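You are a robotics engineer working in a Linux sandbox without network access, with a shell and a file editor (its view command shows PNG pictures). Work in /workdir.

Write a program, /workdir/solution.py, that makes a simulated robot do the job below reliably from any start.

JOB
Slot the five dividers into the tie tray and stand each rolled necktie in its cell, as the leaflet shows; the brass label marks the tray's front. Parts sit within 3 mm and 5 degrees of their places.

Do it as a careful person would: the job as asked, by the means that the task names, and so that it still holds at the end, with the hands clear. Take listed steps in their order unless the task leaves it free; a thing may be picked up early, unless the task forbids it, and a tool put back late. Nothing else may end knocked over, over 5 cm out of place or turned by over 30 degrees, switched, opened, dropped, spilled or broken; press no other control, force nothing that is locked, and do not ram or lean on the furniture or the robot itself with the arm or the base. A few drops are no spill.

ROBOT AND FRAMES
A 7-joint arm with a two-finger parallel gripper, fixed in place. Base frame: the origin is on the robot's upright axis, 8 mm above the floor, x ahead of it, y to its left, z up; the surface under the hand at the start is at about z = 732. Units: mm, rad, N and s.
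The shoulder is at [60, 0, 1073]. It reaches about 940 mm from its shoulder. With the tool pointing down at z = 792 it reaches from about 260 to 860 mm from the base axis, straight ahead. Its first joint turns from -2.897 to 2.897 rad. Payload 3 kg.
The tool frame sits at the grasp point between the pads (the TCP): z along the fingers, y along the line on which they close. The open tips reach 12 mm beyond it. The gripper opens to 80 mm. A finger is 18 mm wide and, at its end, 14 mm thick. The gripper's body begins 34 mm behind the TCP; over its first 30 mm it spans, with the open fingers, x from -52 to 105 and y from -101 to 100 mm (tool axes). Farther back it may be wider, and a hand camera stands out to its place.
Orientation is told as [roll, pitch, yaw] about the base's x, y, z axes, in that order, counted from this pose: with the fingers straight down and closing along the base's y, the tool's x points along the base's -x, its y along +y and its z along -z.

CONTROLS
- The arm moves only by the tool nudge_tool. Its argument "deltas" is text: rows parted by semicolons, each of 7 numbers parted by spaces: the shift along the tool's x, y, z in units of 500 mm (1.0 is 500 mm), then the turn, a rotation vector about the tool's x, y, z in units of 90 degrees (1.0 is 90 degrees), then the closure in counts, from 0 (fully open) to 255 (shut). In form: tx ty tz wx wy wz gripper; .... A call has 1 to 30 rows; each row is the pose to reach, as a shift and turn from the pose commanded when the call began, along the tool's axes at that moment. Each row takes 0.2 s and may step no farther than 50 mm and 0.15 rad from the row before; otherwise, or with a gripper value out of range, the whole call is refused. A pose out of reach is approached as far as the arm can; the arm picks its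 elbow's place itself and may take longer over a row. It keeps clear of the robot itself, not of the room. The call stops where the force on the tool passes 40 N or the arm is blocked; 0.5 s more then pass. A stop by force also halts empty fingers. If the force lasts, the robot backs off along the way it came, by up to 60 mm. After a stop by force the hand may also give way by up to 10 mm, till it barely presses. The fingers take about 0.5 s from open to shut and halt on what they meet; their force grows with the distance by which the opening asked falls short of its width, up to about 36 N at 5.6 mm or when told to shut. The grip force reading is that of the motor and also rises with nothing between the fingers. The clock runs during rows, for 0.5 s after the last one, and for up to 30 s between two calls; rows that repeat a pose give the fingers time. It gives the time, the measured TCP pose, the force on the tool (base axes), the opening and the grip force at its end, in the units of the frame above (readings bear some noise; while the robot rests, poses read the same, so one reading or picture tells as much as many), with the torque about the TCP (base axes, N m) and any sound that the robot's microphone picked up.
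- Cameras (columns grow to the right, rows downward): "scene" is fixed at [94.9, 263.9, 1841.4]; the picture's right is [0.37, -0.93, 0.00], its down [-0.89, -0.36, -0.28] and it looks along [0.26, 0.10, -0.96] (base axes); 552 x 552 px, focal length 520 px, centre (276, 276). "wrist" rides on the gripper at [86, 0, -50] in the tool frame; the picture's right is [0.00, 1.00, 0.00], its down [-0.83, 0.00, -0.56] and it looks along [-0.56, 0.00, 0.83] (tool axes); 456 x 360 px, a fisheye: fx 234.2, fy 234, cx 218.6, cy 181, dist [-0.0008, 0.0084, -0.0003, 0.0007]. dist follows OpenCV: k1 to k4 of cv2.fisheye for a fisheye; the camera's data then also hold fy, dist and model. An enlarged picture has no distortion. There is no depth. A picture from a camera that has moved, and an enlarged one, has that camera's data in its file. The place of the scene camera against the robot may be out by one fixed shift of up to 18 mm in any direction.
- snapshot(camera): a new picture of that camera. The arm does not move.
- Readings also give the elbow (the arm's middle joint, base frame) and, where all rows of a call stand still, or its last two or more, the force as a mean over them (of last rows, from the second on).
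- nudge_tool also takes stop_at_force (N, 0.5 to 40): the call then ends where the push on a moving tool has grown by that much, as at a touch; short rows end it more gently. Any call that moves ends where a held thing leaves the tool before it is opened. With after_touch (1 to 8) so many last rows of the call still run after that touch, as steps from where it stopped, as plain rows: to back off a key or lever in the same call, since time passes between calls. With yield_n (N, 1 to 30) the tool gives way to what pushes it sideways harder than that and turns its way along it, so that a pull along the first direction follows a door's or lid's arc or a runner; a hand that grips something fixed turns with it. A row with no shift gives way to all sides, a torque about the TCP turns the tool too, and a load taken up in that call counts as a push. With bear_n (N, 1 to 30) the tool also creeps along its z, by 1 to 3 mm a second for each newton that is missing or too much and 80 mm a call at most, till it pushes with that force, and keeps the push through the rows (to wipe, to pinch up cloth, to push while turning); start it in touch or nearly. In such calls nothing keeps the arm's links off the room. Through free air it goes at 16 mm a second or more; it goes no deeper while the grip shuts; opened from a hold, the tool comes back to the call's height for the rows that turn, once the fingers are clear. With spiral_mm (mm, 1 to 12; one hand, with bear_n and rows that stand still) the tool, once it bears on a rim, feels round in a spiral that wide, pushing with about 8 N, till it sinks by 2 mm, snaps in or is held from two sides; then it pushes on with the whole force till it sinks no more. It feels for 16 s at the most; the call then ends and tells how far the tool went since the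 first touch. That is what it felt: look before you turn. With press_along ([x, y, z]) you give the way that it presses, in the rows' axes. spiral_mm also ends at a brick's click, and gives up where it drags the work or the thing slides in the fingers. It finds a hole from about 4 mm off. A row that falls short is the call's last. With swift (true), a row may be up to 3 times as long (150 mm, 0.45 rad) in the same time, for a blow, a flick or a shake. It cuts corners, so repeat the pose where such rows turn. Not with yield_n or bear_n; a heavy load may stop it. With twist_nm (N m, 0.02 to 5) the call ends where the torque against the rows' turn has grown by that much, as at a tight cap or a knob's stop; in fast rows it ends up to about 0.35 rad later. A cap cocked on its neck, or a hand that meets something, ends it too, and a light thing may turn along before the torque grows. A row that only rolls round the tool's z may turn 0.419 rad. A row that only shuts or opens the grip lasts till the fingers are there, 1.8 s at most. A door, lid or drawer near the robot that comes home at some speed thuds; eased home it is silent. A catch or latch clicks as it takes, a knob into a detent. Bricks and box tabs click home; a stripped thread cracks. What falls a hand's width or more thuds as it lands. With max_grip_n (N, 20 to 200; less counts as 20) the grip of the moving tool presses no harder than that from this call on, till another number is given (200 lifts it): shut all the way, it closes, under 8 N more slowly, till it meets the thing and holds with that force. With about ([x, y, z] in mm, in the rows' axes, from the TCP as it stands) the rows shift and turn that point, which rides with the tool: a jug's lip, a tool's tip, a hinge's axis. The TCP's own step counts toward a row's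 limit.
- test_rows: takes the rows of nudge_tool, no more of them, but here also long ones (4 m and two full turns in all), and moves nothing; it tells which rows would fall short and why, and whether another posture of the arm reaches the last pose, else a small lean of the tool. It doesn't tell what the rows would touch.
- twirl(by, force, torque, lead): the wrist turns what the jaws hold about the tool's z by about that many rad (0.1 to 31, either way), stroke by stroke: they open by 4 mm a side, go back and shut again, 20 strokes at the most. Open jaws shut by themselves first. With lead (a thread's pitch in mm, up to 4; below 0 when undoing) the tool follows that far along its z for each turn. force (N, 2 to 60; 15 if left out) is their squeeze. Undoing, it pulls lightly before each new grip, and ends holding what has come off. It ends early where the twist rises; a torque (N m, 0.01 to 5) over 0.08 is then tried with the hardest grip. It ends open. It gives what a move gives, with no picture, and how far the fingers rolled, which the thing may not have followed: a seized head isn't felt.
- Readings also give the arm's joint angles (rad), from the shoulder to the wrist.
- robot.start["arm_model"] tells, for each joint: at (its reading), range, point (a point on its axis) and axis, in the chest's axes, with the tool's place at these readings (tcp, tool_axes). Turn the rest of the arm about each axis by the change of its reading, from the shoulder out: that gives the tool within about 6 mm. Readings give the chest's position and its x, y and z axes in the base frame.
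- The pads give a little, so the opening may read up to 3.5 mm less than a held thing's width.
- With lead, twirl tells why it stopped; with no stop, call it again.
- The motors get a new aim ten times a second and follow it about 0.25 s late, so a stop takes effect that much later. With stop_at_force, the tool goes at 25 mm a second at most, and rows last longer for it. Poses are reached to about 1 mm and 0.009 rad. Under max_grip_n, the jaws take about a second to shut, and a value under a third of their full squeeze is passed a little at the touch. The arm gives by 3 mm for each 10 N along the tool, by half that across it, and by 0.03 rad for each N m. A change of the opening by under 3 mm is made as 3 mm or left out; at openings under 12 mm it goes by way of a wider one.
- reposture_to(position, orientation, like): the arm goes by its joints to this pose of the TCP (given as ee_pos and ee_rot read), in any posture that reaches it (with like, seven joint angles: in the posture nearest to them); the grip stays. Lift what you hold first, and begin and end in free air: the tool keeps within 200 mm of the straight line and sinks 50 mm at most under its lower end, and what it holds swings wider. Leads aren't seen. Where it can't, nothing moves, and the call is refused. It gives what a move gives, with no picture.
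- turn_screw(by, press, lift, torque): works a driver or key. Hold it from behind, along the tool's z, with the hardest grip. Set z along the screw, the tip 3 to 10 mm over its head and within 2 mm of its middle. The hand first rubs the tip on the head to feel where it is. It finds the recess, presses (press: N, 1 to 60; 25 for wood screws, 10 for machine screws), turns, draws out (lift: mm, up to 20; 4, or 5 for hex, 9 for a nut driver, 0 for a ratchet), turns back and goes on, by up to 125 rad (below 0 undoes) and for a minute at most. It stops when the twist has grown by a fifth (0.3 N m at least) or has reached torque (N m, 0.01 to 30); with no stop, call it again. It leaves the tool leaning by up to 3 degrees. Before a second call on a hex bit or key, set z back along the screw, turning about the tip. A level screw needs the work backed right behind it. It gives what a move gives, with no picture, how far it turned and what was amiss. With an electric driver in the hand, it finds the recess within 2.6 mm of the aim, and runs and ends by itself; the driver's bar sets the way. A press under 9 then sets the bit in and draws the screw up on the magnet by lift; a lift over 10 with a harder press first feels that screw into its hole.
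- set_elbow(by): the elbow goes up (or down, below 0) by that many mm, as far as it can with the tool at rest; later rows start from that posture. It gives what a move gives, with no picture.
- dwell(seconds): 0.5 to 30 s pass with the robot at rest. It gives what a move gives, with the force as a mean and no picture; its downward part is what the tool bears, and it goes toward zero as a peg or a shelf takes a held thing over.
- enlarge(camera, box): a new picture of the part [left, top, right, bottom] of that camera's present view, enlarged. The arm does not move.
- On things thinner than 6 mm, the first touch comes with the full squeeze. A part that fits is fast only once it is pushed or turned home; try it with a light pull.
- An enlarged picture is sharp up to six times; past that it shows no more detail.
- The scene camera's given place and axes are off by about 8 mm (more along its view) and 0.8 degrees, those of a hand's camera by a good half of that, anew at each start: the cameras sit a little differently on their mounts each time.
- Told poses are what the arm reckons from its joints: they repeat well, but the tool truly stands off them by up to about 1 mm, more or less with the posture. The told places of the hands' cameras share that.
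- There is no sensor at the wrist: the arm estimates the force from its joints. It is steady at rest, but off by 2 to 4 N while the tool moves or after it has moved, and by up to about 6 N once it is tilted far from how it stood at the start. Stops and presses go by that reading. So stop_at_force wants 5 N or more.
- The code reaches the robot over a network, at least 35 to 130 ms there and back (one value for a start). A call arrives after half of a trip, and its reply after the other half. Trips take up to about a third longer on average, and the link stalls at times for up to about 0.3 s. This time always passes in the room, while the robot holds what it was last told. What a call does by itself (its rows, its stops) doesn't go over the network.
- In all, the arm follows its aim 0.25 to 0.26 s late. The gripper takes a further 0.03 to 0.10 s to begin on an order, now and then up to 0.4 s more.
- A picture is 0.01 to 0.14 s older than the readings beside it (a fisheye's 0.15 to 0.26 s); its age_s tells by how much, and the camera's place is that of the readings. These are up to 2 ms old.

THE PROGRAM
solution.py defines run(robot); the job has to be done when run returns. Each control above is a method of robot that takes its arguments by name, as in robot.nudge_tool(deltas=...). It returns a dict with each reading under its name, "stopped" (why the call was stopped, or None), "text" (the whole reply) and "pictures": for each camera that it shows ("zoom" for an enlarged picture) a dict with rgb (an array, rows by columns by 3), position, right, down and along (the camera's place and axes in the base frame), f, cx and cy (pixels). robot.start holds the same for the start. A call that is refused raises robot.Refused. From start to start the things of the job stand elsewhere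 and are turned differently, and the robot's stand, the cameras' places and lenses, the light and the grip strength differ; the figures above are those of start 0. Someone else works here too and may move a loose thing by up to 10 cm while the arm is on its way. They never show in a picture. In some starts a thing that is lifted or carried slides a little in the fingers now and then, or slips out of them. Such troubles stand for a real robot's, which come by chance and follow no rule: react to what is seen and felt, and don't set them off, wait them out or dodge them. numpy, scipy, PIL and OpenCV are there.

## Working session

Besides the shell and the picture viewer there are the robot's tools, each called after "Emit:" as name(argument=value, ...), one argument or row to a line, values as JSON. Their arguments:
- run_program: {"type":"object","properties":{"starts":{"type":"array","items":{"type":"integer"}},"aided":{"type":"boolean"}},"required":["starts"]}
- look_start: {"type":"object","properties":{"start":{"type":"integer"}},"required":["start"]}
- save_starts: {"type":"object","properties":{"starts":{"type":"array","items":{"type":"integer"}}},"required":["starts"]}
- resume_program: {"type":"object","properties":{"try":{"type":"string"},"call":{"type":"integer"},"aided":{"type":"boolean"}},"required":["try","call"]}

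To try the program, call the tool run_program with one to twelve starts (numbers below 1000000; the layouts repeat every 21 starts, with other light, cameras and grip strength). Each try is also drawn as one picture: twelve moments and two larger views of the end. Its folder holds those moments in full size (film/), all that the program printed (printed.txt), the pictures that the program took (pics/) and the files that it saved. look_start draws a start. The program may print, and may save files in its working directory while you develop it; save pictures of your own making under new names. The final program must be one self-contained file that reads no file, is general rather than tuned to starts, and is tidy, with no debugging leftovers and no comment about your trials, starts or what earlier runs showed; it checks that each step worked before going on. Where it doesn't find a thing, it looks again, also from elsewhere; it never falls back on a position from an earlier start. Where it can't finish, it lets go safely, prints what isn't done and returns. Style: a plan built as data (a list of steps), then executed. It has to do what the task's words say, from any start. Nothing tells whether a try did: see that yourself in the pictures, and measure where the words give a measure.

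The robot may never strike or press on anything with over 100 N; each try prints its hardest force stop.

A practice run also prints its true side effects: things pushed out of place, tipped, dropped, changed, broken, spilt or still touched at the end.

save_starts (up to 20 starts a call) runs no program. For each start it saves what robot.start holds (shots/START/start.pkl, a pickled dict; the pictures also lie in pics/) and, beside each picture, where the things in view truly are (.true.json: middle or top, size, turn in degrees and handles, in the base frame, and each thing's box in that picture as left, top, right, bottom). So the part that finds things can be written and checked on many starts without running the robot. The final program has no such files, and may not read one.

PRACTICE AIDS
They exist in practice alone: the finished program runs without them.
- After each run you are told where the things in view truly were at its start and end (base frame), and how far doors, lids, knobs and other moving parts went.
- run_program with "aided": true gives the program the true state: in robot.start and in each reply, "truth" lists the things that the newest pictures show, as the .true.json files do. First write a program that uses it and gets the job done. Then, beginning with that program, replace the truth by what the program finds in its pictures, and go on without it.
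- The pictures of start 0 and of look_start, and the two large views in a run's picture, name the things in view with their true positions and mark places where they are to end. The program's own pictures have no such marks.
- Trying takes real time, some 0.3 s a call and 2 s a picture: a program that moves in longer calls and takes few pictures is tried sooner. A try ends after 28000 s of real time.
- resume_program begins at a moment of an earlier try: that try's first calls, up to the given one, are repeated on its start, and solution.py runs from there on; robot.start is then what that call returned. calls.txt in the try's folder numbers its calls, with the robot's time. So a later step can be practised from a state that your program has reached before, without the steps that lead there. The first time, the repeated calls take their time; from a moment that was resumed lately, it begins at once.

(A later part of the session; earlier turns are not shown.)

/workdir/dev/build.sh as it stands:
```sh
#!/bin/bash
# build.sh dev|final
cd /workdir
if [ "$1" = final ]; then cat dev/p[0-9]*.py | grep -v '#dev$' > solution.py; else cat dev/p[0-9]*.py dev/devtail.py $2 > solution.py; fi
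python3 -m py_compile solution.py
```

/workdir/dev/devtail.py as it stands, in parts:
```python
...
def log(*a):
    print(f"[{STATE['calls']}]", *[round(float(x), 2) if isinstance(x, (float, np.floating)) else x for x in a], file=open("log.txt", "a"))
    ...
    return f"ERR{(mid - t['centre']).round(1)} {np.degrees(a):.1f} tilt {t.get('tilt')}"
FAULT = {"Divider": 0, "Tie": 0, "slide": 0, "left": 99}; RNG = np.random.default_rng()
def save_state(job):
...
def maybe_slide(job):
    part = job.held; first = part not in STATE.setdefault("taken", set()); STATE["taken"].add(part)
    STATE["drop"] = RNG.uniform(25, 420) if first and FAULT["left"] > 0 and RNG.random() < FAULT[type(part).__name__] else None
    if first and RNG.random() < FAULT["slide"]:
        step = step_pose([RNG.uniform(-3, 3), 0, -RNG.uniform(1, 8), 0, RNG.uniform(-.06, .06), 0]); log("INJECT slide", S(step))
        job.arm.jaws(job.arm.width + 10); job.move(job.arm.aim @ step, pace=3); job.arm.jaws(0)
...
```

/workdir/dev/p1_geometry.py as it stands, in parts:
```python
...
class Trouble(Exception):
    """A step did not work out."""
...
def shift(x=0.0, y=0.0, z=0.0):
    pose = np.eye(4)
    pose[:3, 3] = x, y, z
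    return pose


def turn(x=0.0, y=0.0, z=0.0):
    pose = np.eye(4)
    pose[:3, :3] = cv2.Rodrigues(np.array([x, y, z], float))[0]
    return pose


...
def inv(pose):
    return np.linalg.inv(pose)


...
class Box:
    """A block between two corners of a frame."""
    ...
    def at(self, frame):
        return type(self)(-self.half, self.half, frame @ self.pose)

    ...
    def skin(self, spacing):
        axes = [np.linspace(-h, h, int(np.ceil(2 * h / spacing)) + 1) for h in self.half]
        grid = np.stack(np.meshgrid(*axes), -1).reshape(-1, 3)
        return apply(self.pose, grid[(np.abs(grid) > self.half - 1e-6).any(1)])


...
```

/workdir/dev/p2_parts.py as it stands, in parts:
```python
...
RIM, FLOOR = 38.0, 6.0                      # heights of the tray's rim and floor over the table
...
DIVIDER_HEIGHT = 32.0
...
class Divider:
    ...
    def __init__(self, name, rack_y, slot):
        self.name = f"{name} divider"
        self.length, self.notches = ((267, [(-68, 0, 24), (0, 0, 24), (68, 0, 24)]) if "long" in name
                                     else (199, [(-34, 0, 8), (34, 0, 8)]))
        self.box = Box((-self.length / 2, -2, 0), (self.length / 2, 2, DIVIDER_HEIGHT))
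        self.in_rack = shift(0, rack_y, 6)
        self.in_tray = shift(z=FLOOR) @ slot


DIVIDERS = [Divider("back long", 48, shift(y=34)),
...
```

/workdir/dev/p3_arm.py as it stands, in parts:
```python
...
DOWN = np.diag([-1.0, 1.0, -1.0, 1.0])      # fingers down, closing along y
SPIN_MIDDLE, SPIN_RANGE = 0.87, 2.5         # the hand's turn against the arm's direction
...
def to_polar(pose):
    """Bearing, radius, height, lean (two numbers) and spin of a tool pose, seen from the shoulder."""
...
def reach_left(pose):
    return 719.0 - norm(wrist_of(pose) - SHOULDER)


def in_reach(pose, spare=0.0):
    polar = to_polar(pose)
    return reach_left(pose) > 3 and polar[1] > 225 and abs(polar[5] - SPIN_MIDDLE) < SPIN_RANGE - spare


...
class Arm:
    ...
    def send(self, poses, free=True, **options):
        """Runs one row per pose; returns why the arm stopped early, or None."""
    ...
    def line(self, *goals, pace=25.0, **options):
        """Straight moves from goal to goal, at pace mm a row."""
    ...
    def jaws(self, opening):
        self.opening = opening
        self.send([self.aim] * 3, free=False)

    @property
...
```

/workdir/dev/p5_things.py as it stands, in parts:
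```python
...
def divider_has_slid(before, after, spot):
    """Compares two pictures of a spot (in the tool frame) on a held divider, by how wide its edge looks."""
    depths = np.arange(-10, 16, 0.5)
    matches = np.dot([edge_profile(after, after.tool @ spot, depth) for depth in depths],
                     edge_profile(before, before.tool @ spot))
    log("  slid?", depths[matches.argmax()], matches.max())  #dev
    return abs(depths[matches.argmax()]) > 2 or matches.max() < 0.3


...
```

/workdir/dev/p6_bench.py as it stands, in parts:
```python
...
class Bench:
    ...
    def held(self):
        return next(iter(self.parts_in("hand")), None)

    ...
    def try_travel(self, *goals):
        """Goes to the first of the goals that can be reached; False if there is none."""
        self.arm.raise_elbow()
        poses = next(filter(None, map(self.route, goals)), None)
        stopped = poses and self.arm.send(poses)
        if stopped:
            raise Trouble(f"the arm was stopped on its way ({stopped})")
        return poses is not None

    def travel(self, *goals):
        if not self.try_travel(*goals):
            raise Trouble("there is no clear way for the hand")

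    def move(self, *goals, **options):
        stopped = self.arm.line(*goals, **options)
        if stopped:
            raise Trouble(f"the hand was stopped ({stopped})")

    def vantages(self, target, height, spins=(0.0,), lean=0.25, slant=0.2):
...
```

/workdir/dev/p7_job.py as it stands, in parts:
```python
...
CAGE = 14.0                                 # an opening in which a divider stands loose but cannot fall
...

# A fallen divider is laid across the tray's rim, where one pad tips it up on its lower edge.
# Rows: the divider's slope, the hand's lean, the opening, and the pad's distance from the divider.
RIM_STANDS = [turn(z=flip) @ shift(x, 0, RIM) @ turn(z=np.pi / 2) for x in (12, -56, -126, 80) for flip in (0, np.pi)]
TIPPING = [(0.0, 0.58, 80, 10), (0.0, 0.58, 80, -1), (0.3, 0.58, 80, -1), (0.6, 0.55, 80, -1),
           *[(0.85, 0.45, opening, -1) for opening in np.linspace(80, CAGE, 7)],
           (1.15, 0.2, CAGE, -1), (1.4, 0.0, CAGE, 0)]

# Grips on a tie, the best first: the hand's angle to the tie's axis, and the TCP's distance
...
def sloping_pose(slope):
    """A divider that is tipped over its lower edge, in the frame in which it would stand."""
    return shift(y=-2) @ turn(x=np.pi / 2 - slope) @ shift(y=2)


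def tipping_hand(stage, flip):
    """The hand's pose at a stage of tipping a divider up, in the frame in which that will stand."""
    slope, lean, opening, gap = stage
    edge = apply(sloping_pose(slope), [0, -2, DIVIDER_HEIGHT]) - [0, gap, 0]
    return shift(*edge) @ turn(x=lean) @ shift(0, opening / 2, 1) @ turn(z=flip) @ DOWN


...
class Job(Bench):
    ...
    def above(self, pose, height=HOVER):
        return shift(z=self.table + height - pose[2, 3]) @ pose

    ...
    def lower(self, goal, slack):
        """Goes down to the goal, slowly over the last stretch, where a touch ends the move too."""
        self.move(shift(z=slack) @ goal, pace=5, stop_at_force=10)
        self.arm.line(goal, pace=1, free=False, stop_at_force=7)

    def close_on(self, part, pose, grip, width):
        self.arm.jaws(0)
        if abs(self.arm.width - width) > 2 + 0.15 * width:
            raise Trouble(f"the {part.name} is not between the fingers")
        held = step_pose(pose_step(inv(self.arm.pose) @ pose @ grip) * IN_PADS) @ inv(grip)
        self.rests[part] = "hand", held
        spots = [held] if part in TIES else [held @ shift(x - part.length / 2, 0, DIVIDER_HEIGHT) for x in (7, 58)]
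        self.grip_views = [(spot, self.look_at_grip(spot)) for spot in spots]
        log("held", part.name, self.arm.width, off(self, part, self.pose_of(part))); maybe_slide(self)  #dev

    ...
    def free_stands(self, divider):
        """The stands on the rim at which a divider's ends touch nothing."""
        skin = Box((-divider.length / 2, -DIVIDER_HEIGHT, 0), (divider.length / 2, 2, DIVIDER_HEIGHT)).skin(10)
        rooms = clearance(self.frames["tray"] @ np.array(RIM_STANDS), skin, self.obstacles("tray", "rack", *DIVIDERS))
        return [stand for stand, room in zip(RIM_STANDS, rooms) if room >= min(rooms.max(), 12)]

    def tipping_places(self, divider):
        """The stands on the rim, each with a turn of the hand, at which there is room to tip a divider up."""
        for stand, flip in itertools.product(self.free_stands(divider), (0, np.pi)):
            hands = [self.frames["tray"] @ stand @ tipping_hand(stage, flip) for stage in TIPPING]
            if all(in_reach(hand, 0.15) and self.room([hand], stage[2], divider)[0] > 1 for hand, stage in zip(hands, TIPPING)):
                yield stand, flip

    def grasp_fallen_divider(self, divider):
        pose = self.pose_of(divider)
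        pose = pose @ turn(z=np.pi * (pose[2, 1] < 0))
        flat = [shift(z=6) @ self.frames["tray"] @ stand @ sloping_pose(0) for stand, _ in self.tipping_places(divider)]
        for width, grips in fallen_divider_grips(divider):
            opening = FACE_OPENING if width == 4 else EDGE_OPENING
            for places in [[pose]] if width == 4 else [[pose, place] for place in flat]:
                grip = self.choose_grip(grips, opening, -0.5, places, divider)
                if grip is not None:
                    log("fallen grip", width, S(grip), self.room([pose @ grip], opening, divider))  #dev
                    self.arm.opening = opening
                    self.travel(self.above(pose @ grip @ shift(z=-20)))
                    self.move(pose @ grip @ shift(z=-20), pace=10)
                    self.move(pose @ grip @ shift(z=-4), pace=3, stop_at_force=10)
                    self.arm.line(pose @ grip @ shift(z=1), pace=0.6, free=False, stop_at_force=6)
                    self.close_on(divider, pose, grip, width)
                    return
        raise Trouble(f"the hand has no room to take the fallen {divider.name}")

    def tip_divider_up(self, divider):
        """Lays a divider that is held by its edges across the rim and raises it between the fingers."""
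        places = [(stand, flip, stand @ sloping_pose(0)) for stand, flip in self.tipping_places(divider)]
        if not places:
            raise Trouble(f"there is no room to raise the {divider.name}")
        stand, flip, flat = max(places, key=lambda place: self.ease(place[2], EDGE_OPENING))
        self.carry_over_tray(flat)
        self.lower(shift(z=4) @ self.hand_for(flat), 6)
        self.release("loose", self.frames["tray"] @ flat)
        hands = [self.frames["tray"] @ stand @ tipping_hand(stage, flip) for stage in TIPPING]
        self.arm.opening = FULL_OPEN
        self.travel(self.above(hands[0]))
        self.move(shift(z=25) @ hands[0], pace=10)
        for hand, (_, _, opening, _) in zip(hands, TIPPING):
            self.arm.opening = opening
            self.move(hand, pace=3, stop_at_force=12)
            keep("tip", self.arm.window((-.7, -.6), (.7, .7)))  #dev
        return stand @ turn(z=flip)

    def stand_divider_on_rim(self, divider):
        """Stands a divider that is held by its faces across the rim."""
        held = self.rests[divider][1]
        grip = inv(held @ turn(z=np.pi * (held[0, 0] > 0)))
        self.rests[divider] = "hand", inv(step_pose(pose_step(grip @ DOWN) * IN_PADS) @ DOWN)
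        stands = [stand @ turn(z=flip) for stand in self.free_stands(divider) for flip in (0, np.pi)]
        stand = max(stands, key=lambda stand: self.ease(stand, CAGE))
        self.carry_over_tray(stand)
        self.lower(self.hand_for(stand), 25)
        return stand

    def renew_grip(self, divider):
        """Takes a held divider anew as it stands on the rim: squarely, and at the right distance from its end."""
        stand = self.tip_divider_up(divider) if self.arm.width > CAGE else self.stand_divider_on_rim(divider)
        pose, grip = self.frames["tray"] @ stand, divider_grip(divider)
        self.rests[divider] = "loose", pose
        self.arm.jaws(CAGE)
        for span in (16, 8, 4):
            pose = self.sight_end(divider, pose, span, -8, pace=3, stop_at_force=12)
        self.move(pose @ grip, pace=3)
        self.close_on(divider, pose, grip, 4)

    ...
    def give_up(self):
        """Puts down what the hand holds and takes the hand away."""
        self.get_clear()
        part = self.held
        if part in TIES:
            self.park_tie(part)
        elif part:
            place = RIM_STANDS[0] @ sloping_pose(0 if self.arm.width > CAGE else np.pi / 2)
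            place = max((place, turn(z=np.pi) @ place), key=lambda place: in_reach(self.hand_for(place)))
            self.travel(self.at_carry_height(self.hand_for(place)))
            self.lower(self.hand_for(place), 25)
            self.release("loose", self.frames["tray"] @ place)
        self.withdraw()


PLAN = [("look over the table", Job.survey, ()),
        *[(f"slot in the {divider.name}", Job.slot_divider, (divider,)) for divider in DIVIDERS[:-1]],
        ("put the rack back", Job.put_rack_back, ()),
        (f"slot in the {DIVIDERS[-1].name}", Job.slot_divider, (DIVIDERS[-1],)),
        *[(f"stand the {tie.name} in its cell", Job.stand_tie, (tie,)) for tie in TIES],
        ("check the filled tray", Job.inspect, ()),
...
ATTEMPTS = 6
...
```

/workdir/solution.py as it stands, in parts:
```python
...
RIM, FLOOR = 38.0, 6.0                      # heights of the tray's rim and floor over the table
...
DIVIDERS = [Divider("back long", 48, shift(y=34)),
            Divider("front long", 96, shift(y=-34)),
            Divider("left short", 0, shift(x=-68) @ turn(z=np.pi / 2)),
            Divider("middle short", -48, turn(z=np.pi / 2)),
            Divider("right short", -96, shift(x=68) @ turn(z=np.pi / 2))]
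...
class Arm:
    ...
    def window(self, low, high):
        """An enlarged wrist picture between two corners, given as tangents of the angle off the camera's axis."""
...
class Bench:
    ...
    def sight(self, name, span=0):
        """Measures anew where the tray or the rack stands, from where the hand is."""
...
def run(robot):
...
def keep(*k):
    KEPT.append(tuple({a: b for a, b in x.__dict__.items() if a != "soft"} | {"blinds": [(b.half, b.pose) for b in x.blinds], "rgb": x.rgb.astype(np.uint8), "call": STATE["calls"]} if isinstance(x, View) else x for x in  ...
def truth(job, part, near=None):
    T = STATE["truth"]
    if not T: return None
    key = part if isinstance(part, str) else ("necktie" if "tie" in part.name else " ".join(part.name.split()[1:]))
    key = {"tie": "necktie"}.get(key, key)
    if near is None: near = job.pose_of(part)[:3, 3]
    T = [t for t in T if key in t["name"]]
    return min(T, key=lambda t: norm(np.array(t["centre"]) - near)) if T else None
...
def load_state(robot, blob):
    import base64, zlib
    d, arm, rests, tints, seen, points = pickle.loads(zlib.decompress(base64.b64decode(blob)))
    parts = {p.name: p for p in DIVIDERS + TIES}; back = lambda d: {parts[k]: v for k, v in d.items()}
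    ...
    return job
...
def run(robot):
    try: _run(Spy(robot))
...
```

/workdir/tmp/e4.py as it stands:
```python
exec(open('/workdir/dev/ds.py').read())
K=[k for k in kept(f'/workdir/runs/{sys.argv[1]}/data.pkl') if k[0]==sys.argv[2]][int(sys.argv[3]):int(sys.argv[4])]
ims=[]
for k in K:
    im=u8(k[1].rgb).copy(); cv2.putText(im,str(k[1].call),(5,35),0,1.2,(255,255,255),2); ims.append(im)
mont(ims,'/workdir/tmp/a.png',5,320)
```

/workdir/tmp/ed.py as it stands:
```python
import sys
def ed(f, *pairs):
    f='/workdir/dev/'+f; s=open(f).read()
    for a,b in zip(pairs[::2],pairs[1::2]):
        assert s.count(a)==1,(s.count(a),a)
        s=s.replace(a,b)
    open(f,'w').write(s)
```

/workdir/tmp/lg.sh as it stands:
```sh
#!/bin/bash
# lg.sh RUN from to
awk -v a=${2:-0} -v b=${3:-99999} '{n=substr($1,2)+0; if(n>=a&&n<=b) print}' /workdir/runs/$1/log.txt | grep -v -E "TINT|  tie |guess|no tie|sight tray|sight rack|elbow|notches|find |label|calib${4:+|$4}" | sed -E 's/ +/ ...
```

View /workdir/tmp/a.png

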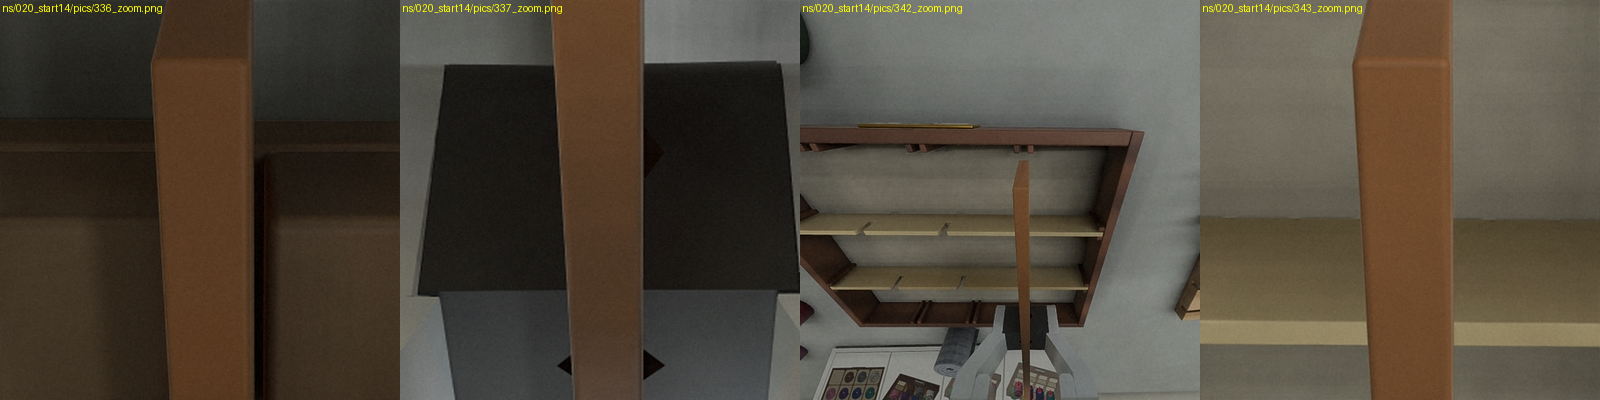

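```bash
cd /workdir && python3 - <<'E'
import sys; sys.path.insert(0,'/workdir/dev')
from ed import ed
ed('p5_things.py','abs(depths[matches.argmax()]) > 2 or','abs(depths[matches.argmax()]) > 3 or')
ed('p3_arm.py','''    polar = to_polar(pose)
    return reach_left(pose) > 3 and polar[1] > 225 and abs(polar[5] - SPIN_MIDDLE) < SPIN_RANGE - spare
''','''    _, radius, _, _, inward_lean, spin = to_polar(pose)
    return reach_left(pose) > 3 and radius > 225 and inward_lean < 0.62 and abs(spin - SPIN_MIDDLE) < SPIN_RANGE - spare
''','''        self.send([self.aim] * 3, free=False)
''','''        self.send([self.aim] * 3, free=False, max_grip_n=60)      # any limit makes the jaws close gently
''')
ed('p7_job.py','''# A fallen divider is laid across the tray's rim, where one pad tips it up on its lower edge.
''','''# A fallen divider is laid across the tray's rim, where one pad tips it up until the jaws can close on its faces.
''','''TIPPING = [(0.0, 0.58, 80, 10), (0.0, 0.58, 80, -1), (0.3, 0.58, 80, -1), (0.6, 0.55, 80, -1),
           *[(0.85, 0.45, opening, -1) for opening in np.linspace(80, CAGE, 7)],
           (1.15, 0.2, CAGE, -1), (1.4, 0.0, CAGE, 0)]
''','''TIPPING = [(0.0, 0.9, 80, 18), (0.0, 0.9, 80, 0), (0.3, 0.9, 80, -1),
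           *[(0.65, 0.8, opening, -1) for opening in range(80, 13, -6)]]
''','''shift(0, opening / 2, 1) @ turn(z=flip)''','''shift(0, opening / 2, -3) @ turn(z=flip)''',
'''        skin = Box((-divider.length / 2, -DIVIDER_HEIGHT, 0), (divider.length / 2, 2, DIVIDER_HEIGHT)).skin(10)
''','''        skin = np.concatenate([divider.box.at(sloping_pose(slope) @ divider.on_stand).skin(10) for slope in (0, np.pi / 2)])
''','''@ stand @ sloping_pose(0) for stand, _ in self.tipping_places(divider)]''','''@ stand @ sloping_pose(0) @ divider.on_stand
                for stand, _ in self.tipping_places(divider)]''',
'''and raises it between the fingers."""''','''and takes it by its faces."""''',
'''(stand, flip, stand @ sloping_pose(0)) for''','''(stand, flip, stand @ sloping_pose(0) @ divider.on_stand) for''',
'''        self.travel(self.above(hands[0]))
        self.move(shift(z=25) @ hands[0], pace=10)
''','''        self.travel(self.above(hands[0], 160))
        self.move(shift(z=45) @ hands[0], pace=10)
''','''        return stand @ turn(z=flip)
''','''        grip = inv(divider.on_stand) @ shift(z=DIVIDER_HEIGHT - 3) @ turn(z=flip) @ DOWN
        self.close_on(divider, self.arm.pose @ inv(grip), grip, 4)
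''','''        stands = [stand @ turn(z=flip) for stand''','''        stands = [stand @ divider.on_stand @ turn(z=flip) for stand''',
'''        stand = self.tip_divider_up(divider) if self.arm.width > CAGE else self.stand_divider_on_rim(divider)
''','''        if self.arm.width > CAGE:
            self.tip_divider_up(divider)
        stand = self.stand_divider_on_rim(divider)
''','''        self.arm.jaws(0)
        if abs(self.arm.width - width)''','''        for opening in (width - 1, 0):
            self.arm.jaws(opening)
            log("  width", self.arm.width, self.arm.reading["gripper_force"])  #dev
        if abs(self.arm.width - width)''',
'''else np.pi / 2)
''','''else np.pi / 2) @ part.on_stand
''','''        self.arm.line(goal, pace=1, free=False, stop_at_force=7)
''','''        self.arm.line(goal, pace=1, free=False, stop_at_force=7)
        self.check_move()
''')
ed('p2_parts.py','''        self.in_tray = shift(z=FLOOR) @ slot
''','''        self.in_tray = shift(z=FLOOR) @ slot
        self.on_stand = shift(0 if "long" in name else 17)      # keeps its notches off the dividers below
''')
ed('p6_bench.py','''        stopped = poses and self.arm.send(poses)
        if stopped:
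            raise Trouble(f"the arm was stopped on its way ({stopped})")
        return''','''        self.check_move(poses and self.arm.send(poses))
        return''','''        stopped = self.arm.line(*goals, **options)
        if stopped:
            raise Trouble(f"the hand was stopped ({stopped})")
''','''        self.check_move(self.arm.line(*goals, **options))

    def check_move(self, stopped=None):
        if self.held and self.arm.width < 1.5:
            raise Trouble(f"the {self.held.name} has slipped out of the fingers")
        if stopped:
            raise Trouble(f"the hand was stopped ({stopped})")
''')
E
cat > dev/cfg.py <<'E'
FAULT.update(Divider=0.8, left=3, way=(110, 330)); PLAN = PLAN[:4]; ATTEMPTS = 3
E
sed -i 's/RNG.uniform(25, 420)/RNG.uniform(*FAULT["way"])/; s/"left": 99}/"left": 99, "way": (25, 420)}/' dev/devtail.py; dev/build.sh dev dev/cfg.py
```

```text
(no output)
```

Emit:
run_program(
  starts=[17,19,20,0],
  aided=true,
)

```text
start 17: the program ran to its end; ended at 265 s after 200 calls; force stops 0; side effects: none; picture: runs/021_start17/film.png
truly, at the start (base frame, mm): tie tray middle [420.0, 483.0, 760.0], turned 49.0 degrees; long divider middle [170.0, 710.0, 763.0], turned -53.0 degrees; long divider middle [208.0, 739.0, 763.0], turned -53.0 degrees; short divider middle [55.0, 623.0, 763.0], turned -53.0 degrees; short divider middle [93.0, 652.0, 763.0], turned -53.0 degrees; short divider middle [131.0, 681.0, 763.0], turned -53.0 degrees; rolled necktie middle [571.0, 62.0, 771.0], turned 14.0 degrees; rolled necktie middle [673.0, -10.0, 771.0], turned 2.0 degrees; rolled necktie middle [650.0, 160.0, 771.0], turned 77.0 degrees; rolled necktie middle [407.0, 186.0, 771.0], turned -34.0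 degrees; rolled necktie middle [807.0, 249.0, 771.0], turned 72.0 degrees; rolled necktie middle [516.0, 328.0, 771.0], turned -32.0 degrees; rolled necktie middle [520.0, 131.0, 771.0], turned 122.0 degrees; rolled necktie middle [661.0, 396.0, 771.0], turned -38.0 degrees; rolled necktie middle [779.0, 128.0, 771.0], turned -28.0 degrees; rolled necktie middle [644.0, 275.0, 771.0], turned -102.0 degrees
truly, at the end (base frame, mm): tie tray middle [420.0, 483.0, 760.0], turned 49.0 degrees; long divider middle [302.0, 598.0, 743.0], turned -124.0 degrees; long divider middle [208.0, 738.0, 763.0], turned -53.0 degrees; short divider middle [54.0, 623.0, 763.0], turned -53.0 degrees; short divider middle [92.0, 652.0, 763.0], turned -53.0 degrees; short divider middle [131.0, 681.0, 763.0], turned -53.0 degrees; rolled necktie middle [571.0, 62.0, 771.0], turned 14.0 degrees; rolled necktie middle [673.0, -10.0, 771.0], turned 2.0 degrees; rolled necktie middle [650.0, 160.0, 771.0], turned 77.0 degrees; rolled necktie middle [407.0, 186.0, 771.0], turned -34.0 degrees; rolled necktie middle [807.0, 249.0, 771.0], turned 72.0 degrees; rolled necktie middle [516.0, 328.0, 771.0], turned -32.0 degrees; rolled necktie middle [520.0, 131.0, 771.0], turned 122.0 degrees; rolled necktie middle [661.0, 396.0, 771.0], turned -38.0 degrees; rolled necktie middle [779.0, 128.0, 771.0], turned -28.0 degrees; rolled necktie middle [644.0, 275.0, 771.0], turned -102.0 degrees
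slot in the back long divider: the back long divider has slipped out of the fingers
slot in the back long divider: the hand has no room to take the fallen back long divider
slot in the back long divider: the back long divider has slipped out of the fingers
Not done: slot in the back long divider; slot in the front long divider; slot in the left short divider

start 19: the program ran to its end; ended at 545 s after 429 calls; force stops 0; side effects: none; picture: runs/021_start19/film.png
truly, at the start (base frame, mm): tie tray middle [420.0, 404.0, 762.0], turned -44.0 degrees; long divider middle [226.0, 688.0, 765.0], turned -35.0 degrees; long divider middle [254.0, 727.0, 765.0], turned -35.0 degrees; short divider middle [144.0, 570.0, 765.0], turned -35.0 degrees; short divider middle [171.0, 609.0, 765.0], turned -35.0 degrees; short divider middle [199.0, 649.0, 765.0], turned -35.0 degrees; rolled necktie middle [667.0, 377.0, 773.0], turned 40.0 degrees; rolled necktie middle [608.0, 36.0, 773.0], turned 6.0 degrees; rolled necktie middle [776.0, 337.0, 773.0], turned 166.0 degrees; rolled necktie middle [452.0, 103.0, 773.0], turned 44.0 degrees; rolled necktie middle [693.0, -99.0, 773.0], turned -23.0 degrees; rolled necktie middle [834.0, 175.0, 773.0], turned -136.0 degrees; rolled necktie middle [661.0, 166.0, 773.0], turned -44.0 degrees; rolled necktie middle [575.0, 183.0, 773.0], turned 46.0 degrees; rolled necktie middle [489.0, 201.0, 773.0], turned -37.0 degrees; rolled necktie middle [742.0, 225.0, 773.0], turned 140.0 degrees
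truly, at the end (base frame, mm): tie tray middle [420.0, 402.0, 762.0], turned -44.0 degrees; long divider middle [444.0, 427.0, 765.0], turned -44.0 degrees; long divider middle [379.0, 444.0, 783.0], turned 45.0 degrees; short divider middle [143.0, 570.0, 765.0], turned -35.0 degrees; short divider middle [170.0, 609.0, 765.0], turned -35.0 degrees; short divider middle [199.0, 649.0, 765.0], turned -35.0 degrees; rolled necktie middle [667.0, 377.0, 773.0], turned 40.0 degrees; rolled necktie middle [608.0, 36.0, 773.0], turned 6.0 degrees; rolled necktie middle [776.0, 337.0, 773.0], turned 166.0 degrees; rolled necktie middle [452.0, 103.0, 773.0], turned 44.0 degrees; rolled necktie middle [693.0, -99.0, 773.0], turned -23.0 degrees; rolled necktie middle [834.0, 175.0, 773.0], turned -136.0 degrees; rolled necktie middle [661.0, 166.0, 773.0], turned -44.0 degrees; rolled necktie middle [575.0, 183.0, 773.0], turned 46.0 degrees; rolled necktie middle [489.0, 201.0, 773.0], turned -37.0 degrees; rolled necktie middle [742.0, 225.0, 773.0], turned 140.0 degrees
slot in the back long divider: the back long divider has slipped out of the fingers
slot in the front long divider: the front long divider has slipped out of the fingers
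slot in the front long divider: the front long divider is not between the fingers
slot in the front long divider: the front long divider is not between the fingers
Not done: slot in the front long divider; slot in the left short divider

start 20: the program ran to its end; ended at 139 s after 141 calls; force stops 0; side effects: none; picture: runs/021_start20/film.png
truly, at the start (base frame, mm): tie tray middle [429.0, 459.0, 752.0], turned -148.0 degrees; long divider middle [302.0, 788.0, 755.0], turned -29.0 degrees; long divider middle [326.0, 830.0, 755.0], turned -29.0 degrees; short divider middle [233.0, 662.0, 755.0], turned -29.0 degrees; short divider middle [256.0, 704.0, 755.0], turned -29.0 degrees; short divider middle [279.0, 746.0, 755.0], turned -29.0 degrees; rolled necktie middle [657.0, 262.0, 763.0], turned 39.0 degrees; rolled necktie middle [646.0, -11.0, 763.0], turned 175.0 degrees; rolled necktie middle [832.0, 438.0, 763.0], turned -7.0 degrees; rolled necktie middle [469.0, 214.0, 763.0], turned 153.0 degrees; rolled necktie middle [594.0, 193.0, 763.0], turned -19.0 degrees; rolled necktie middle [609.0, 94.0, 763.0], turned 98.0 degrees; rolled necktie middle [543.0, 284.0, 763.0], turned -20.0 degrees; rolled necktie middle [712.0, 52.0, 763.0], turned 69.0 degrees; rolled necktie middle [517.0, 136.0, 763.0], turned -27.0 degrees; rolled necktie middle [802.0, 117.0, 763.0], turned -38.0 degrees
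truly, at the end (base frame, mm): tie tray middle [429.0, 459.0, 752.0], turned -148.0 degrees; long divider middle [283.0, 755.0, 755.0], turned -28.0 degrees; long divider middle [306.0, 797.0, 755.0], turned -28.0 degrees; short divider middle [214.0, 628.0, 755.0], turned -28.0 degrees; short divider middle [238.0, 670.0, 755.0], turned -28.0 degrees; short divider middle [261.0, 713.0, 755.0], turned -28.0 degrees; rolled necktie middle [657.0, 262.0, 763.0], turned 39.0 degrees; rolled necktie middle [646.0, -11.0, 763.0], turned 175.0 degrees; rolled necktie middle [832.0, 438.0, 763.0], turned -7.0 degrees; rolled necktie middle [469.0, 214.0, 763.0], turned 153.0 degrees; rolled necktie middle [594.0, 193.0, 763.0], turned -19.0 degrees; rolled necktie middle [609.0, 94.0, 763.0], turned 98.0 degrees; rolled necktie middle [543.0, 284.0, 763.0], turned -20.0 degrees; rolled necktie middle [712.0, 52.0, 763.0], turned 69.0 degrees; rolled necktie middle [517.0, 136.0, 763.0], turned -27.0 degrees; rolled necktie middle [802.0, 117.0, 763.0], turned -38.0 degrees
slot in the back long divider: there is no clear way for the hand
slot in the back long divider: there is no clear way for the hand
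slot in the back long divider: there is no clear way for the hand
Not done: slot in the back long divider; slot in the front long divider; slot in the left short divider

start 0: the program ran to its end; ended at 370 s after 305 calls; force stops 0; side effects: none; picture: runs/021_start0/film.png
truly, at the start (base frame, mm): tie tray middle [449.0, 371.0, 751.0], turned -54.0 degrees; long divider middle [248.0, 684.0, 754.0], turned -39.0 degrees; long divider middle [278.0, 722.0, 754.0], turned -39.0 degrees; short divider middle [158.0, 571.0, 754.0], turned -39.0 degrees; short divider middle [188.0, 609.0, 754.0], turned -39.0 degrees; short divider middle [218.0, 647.0, 754.0], turned -39.0 degrees; rolled necktie middle [671.0, -14.0, 762.0], turned -22.0 degrees; rolled necktie middle [784.0, 22.0, 762.0], turned 18.0 degrees; rolled necktie middle [676.0, 375.0, 762.0], turned 8.0 degrees; rolled necktie middle [327.0, 261.0, 762.0], turned 137.0 degrees; rolled necktie middle [685.0, 191.0, 762.0], turned 21.0 degrees; rolled necktie middle [481.0, 149.0, 762.0], turned 39.0 degrees; rolled necktie middle [581.0, 189.0, 762.0], turned -131.0 degrees; rolled necktie middle [754.0, 277.0, 762.0], turned -137.0 degrees; rolled necktie middle [800.0, 216.0, 762.0], turned -70.0 degrees; rolled necktie middle [539.0, 93.0, 762.0], turned 18.0 degrees
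truly, at the end (base frame, mm): tie tray middle [449.0, 371.0, 751.0], turned -54.0 degrees; long divider middle [415.0, 419.0, 772.0], turned -145.0 degrees; long divider middle [277.0, 721.0, 754.0], turned -39.0 degrees; short divider middle [156.0, 571.0, 754.0], turned -39.0 degrees; short divider middle [186.0, 608.0, 754.0], turned -39.0 degrees; short divider middle [217.0, 646.0, 754.0], turned -39.0 degrees; rolled necktie middle [671.0, -14.0, 762.0], turned -22.0 degrees; rolled necktie middle [784.0, 22.0, 762.0], turned 18.0 degrees; rolled necktie middle [676.0, 375.0, 762.0], turned 8.0 degrees; rolled necktie middle [327.0, 261.0, 762.0], turned 137.0 degrees; rolled necktie middle [685.0, 191.0, 762.0], turned 21.0 degrees; rolled necktie middle [481.0, 149.0, 762.0], turned 39.0 degrees; rolled necktie middle [581.0, 189.0, 762.0], turned -131.0 degrees; rolled necktie middle [754.0, 277.0, 762.0], turned -137.0 degrees; rolled necktie middle [800.0, 216.0, 762.0], turned -70.0 degrees; rolled necktie middle [539.0, 93.0, 762.0], turned 18.0 degrees
slot in the back long divider: the back long divider has slipped out of the fingers
slot in the back long divider: the back long divider is not between the fingers
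slot in the back long divider: the back long divider is not between the fingers
Not done: slot in the back long divider; slot in the front long divider; slot in the left short divider
```

```bash
cd /workdir && tmp/lg.sh 021_start17 58 200 "check end|slid"; echo; grep -m2 TEST runs/021_start20/log.txt | cut -c1-600; tmp/lg.sh 021_start20 55 80 | tail -5; python3 tmp/e4.py 021_start0 tip 0 15
```

```text
[59] width 4.0 23.7
[60] width 4.0 23.6
[62] held back long divider 4.0 ERR[ 0.9 -0. -0.1] 0.0 tilt 0
[65] !! nudge_tool [349.4, 483.1, 854.3] [-2.0, 0.8, 0.1] INJECTED 
[65] TROUBLE the back long divider has slipped out of the fingers
[66] LOST back long divider [349.4 483.1 854.2]
[91] stray back long divider 5 0.66 [288.8 607. 743.1 76. 40.9 45.9] ERR[0. 0.2 2. ] 0.5 tilt 90
[106] stray back long divider 5 0.76 [288.9 607.1 742.2 77.5 41.6 45.4] ERR[0.1 0.3 0.5] 0.5 tilt 90
[126] TROUBLE the hand has no room to take the fallen back long divider
[150] stray back long divider 5 0.65 [288.9 607.1 744.3 82.3 44.3 43.9] ERR[0.3 0.3 1.2] 0.5 tilt 90
[165] stray back long divider 5 0.77 [288.9 607. 743.3 80.7 43.4 44.4] ERR[0.2 0.2 0.7] 0.5 tilt 90
[185] fallen grip 32 [ 121.5 10.7 16. 0. 127.3 -127.3] [0.57]
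[191] !! nudge_tool [369.4, 700.0, 754.1] [-0.2, 1.0, 2.0] stopped in row 3: the held thing left the tool; the commanded pose is 
[191] width 31.0 22.7
[192] width 31.0 22.2
[194] held back long divider 31.0 ERR[ 0.1 0.3 -0.3] 0.4 tilt 90
[195] !! nudge_tool [369.3, 699.7, 776.6] [0.7, 0.1, -0.9] stopped in row 5: the held thing left the tool; the commanded pose is 
[195] TROUBLE the back long divider has slipped out of the fingers
[196] LOST back long divider [369.3 699.7 776.5]
[200] real 176.99 cpu 41.15 {'test_rows': (45, 11), 'nudge_tool': (66, 79), 'enlarge': (89, 41)}

[64] end 0.3 [ 0.2 1. 0. 0. 0. -0. ] ERR[0.5 0.8 0.1] 0.4 tilt 0
[67] width 4.1 26.4
[68] width 4.1 25.6
[70] held right short divider 4.1 ERR[0.4 0.6 0.1] -0.4 tilt 0
[74] TROUBLE there is no clear way for the hand
```

View /workdir/tmp/a.png

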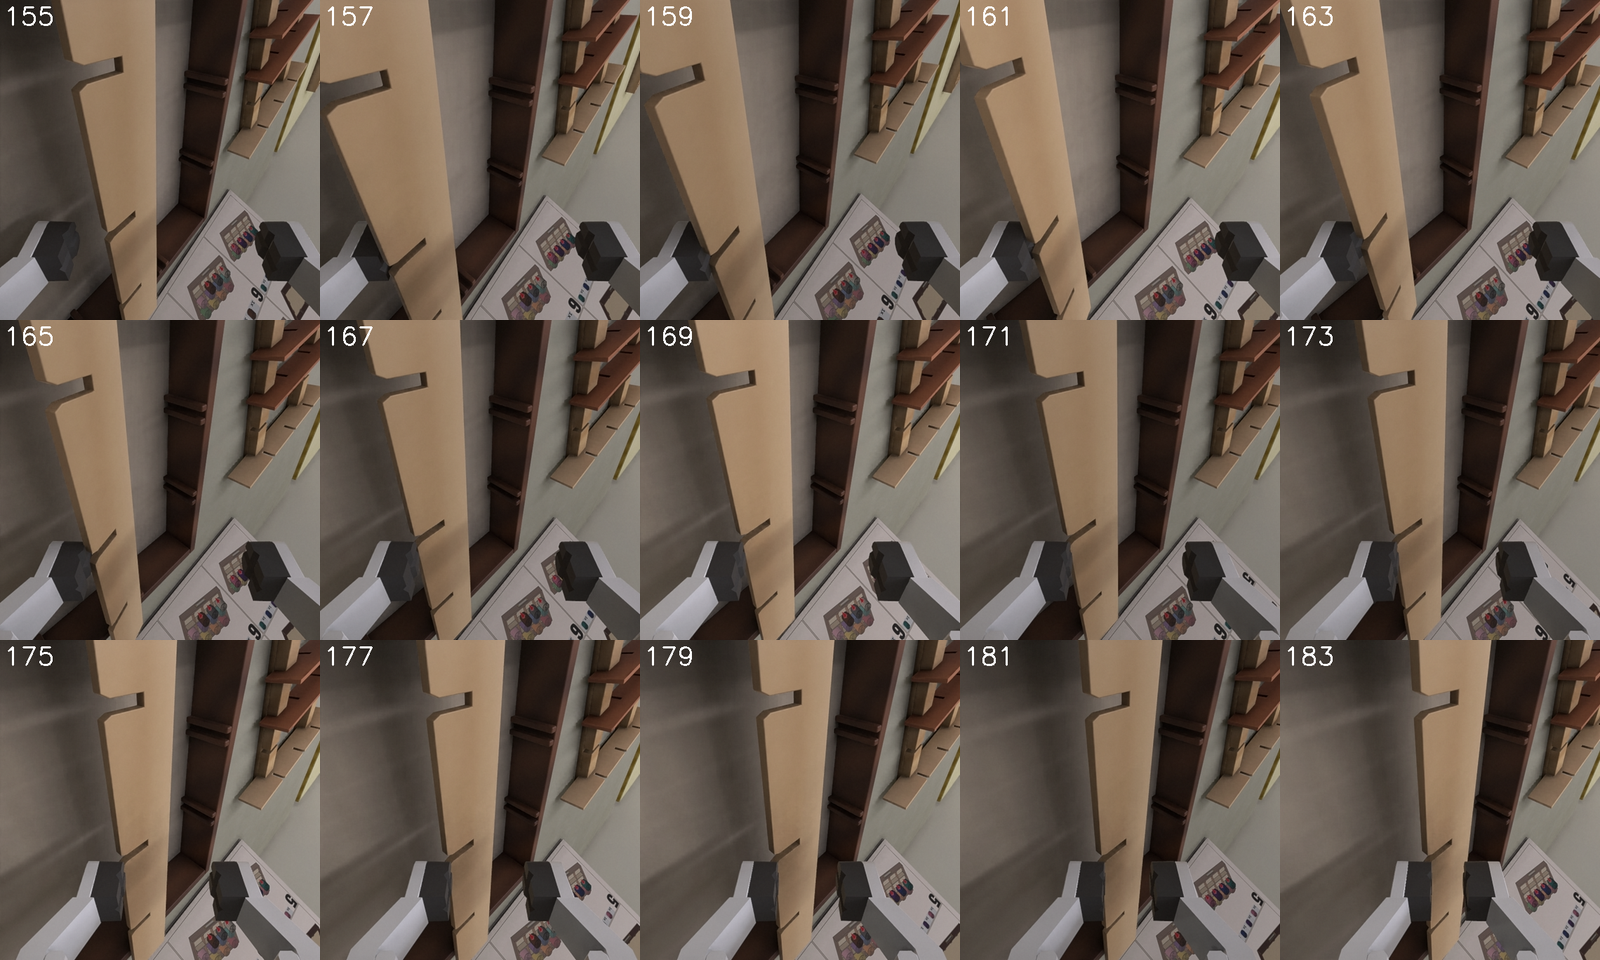

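```bash
cd /workdir && ls runs/021_start0/*.pkl; tmp/lg.sh 021_start0 130 156; sed -n 146,154p runs/021_start0/calls.txt | tr '\n' ';'
cat > dev/mk.py <<'E'
# mk.py state.pkl main.py -> solution.py with BLOB
import sys,base64,zlib,subprocess
open('/workdir/tmp/blob.py','w').write('BLOB = %r\n'%base64.b64encode(zlib.compress(open(sys.argv[1],'rb').read()))+open(sys.argv[2]).read())
subprocess.run(['/workdir/dev/build.sh','dev','tmp/blob.py'])
E
cat > tmp/x2.py <<'E'
def _run(robot):
    job = load_state(robot, BLOB); arm = job.arm
    arm.reading = robot.start; arm.aim = arm.pose; arm.aim_readings = 1; arm.opening = 70
    job.sight("tray")
    stand = job.frames["tray"] @ shift(-56, 0, RIM) @ turn(z=np.pi / 2)
    flip = max((0, np.pi), key=lambda f: -abs(to_polar(stand @ turn(z=f) @ DOWN)[5] - 0.3))
    def hand(r, m, w, gap=0): return stand @ shift(0, -2, 4) @ turn(x=r) @ shift(0, gap - w / 2, 12 - m) @ turn(z=flip) @ DOWN
    for r, m in ((33, 4), (33, 8), (33, 11), (26, 14), (20, 17)):
        r = np.radians(r); mid = stand @ shift(0, -18, 8) @ turn(z=flip) @ DOWN
        arm.opening = 78; job.travel(job.above(mid, 100)); job.move(mid, pace=8); arm.jaws(31); w0 = arm.width; arm.jaws(38)
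        w = 32 * np.cos(r) + 4 * np.sin(r) + 4
        job.move(hand(r, m - 3, 38, (42 - w) / 2), pace=3, stop_at_force=10); arm.jaws(w); job.move(hand(r, m, w, 2), pace=3, stop_at_force=10)
        keep("tip", arm.window((-.5, -.2), (.5, .75))); out = []
        while w > 13:
            w -= 3.5; arm.opening = w; s = arm.line(hand(r, m, w, 2), pace=3, stop_at_force=15); out.append((round(w, 1), arm.width, arm.reading["ft_force"][2], bool(s)))
            if arm.width > w + 6: break
        keep("tip", arm.window((-.5, -.2), (.5, .75)))
        print(round(np.degrees(r)), m, w0, np.array(out)[:, 1], np.array(out)[:, 2], truth(job, DIVIDERS[0], stand[:3, 3])["tilt"])
        arm.jaws(36); job.move(arm.aim @ shift(z=-12), pace=2); arm.jaws(50); job.move(arm.aim @ shift(z=-60), pace=8)
E
python3 dev/mk.py $(ls runs/021_start0/state*.pkl | sort -V | head -1) tmp/x2.py
```

```text
runs/021_start0/data.pkl
runs/021_start0/state187.pkl
runs/021_start0/state71.pkl
[133] fallen grip 32 [ -48.6 7. 16. 0. 127.3 -127.3] [14.7]
[139] !! nudge_tool [376.1, 595.9, 769.2] [0.4, 0.1, 2.6] stopped in row 3: the held thing left the tool; the commanded pose is 
[139] width 31.0 33.9
[140] width 31.0 34.3
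[142] held back long divider 31.0 ERR[-1.2 1.3 -0.5] -0.2 tilt 90
146 180.4 s enlarge;147 182.6 s nudge_tool;148 184.8 s nudge_tool;149 186.1 s nudge_tool;150 188.2 s nudge_tool;151 188.3 s test_rows;152 191.0 s nudge_tool;153 193.0 s nudge_tool;154 196.9 s nudge_tool;
```

Emit:
resume_program(
  try="021_start0",
  call=150,
  aided=true,
)

```text
start 0: the program ran to its end; ended at 328 s after 105 calls; force stops 0; side effects: none; picture: runs/022_start0/film.png
truly, at the start (base frame, mm): tie tray middle [449.0, 371.0, 751.0], turned -54.0 degrees; long divider middle [248.0, 684.0, 754.0], turned -39.0 degrees; long divider middle [278.0, 722.0, 754.0], turned -39.0 degrees; short divider middle [158.0, 571.0, 754.0], turned -39.0 degrees; short divider middle [188.0, 609.0, 754.0], turned -39.0 degrees; short divider middle [218.0, 647.0, 754.0], turned -39.0 degrees; rolled necktie middle [671.0, -14.0, 762.0], turned -22.0 degrees; rolled necktie middle [784.0, 22.0, 762.0], turned 18.0 degrees; rolled necktie middle [676.0, 375.0, 762.0], turned 8.0 degrees; rolled necktie middle [327.0, 261.0, 762.0], turned 137.0 degrees; rolled necktie middle [685.0, 191.0, 762.0], turned 21.0 degrees; rolled necktie middle [481.0, 149.0, 762.0], turned 39.0 degrees; rolled necktie middle [581.0, 189.0, 762.0], turned -131.0 degrees; rolled necktie middle [754.0, 277.0, 762.0], turned -137.0 degrees; rolled necktie middle [800.0, 216.0, 762.0], turned -70.0 degrees; rolled necktie middle [539.0, 93.0, 762.0], turned 18.0 degrees
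truly, at the end (base frame, mm): tie tray middle [449.0, 371.0, 751.0], turned -54.0 degrees; long divider middle [424.0, 404.0, 772.0], turned -144.0 degrees; long divider middle [277.0, 721.0, 754.0], turned -39.0 degrees; short divider middle [156.0, 571.0, 754.0], turned -39.0 degrees; short divider middle [186.0, 608.0, 754.0], turned -39.0 degrees; short divider middle [217.0, 646.0, 754.0], turned -39.0 degrees; rolled necktie middle [671.0, -14.0, 762.0], turned -22.0 degrees; rolled necktie middle [784.0, 22.0, 762.0], turned 18.0 degrees; rolled necktie middle [676.0, 375.0, 762.0], turned 8.0 degrees; rolled necktie middle [327.0, 261.0, 762.0], turned 137.0 degrees; rolled necktie middle [685.0, 191.0, 762.0], turned 21.0 degrees; rolled necktie middle [754.0, 277.0, 762.0], turned -137.0 degrees; rolled necktie middle [800.0, 216.0, 762.0], turned -70.0 degrees; divider holder middle [217.0, 646.0, 741.0], turned -39.0 degrees; leaflet middle [663.0, 684.0, 865.0], turned -45.0 degrees
33 4 31.7 [29.5 25.6 22.7 19.4 15.5 11.5] [0.7 0.3 0.3 0.2 0.3 1.5] 58
33 8 31.7 [29.5 25.6 22.7 19.4 15.5 11.5] [ 1.3 -0.2  0.1  0.5 -0.1  0.8] 65
33 11 31.7 [29.5 25.6 22.7 19.4 15.5 11.5] [ 0.4  0.7  0.5  0.4 -0.2  0.7] 82
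26 14 31.3 [31.3 27.4 24.1 20.2 17.3 14.4 10.4] [1.4 0.2 0.  0.2 0.9 0.2 0.8] 75
20 17 31.7 [31.7 28.4 24.5 21.6 17.6 11.9 11.9] [ 0.8  0.7  0.   0.5  0.6 -0.1  0.9] 77
```

```bash
cd /workdir && python3 tmp/e4.py 022_start0 tip 0 10
```

```text
(no output)
```

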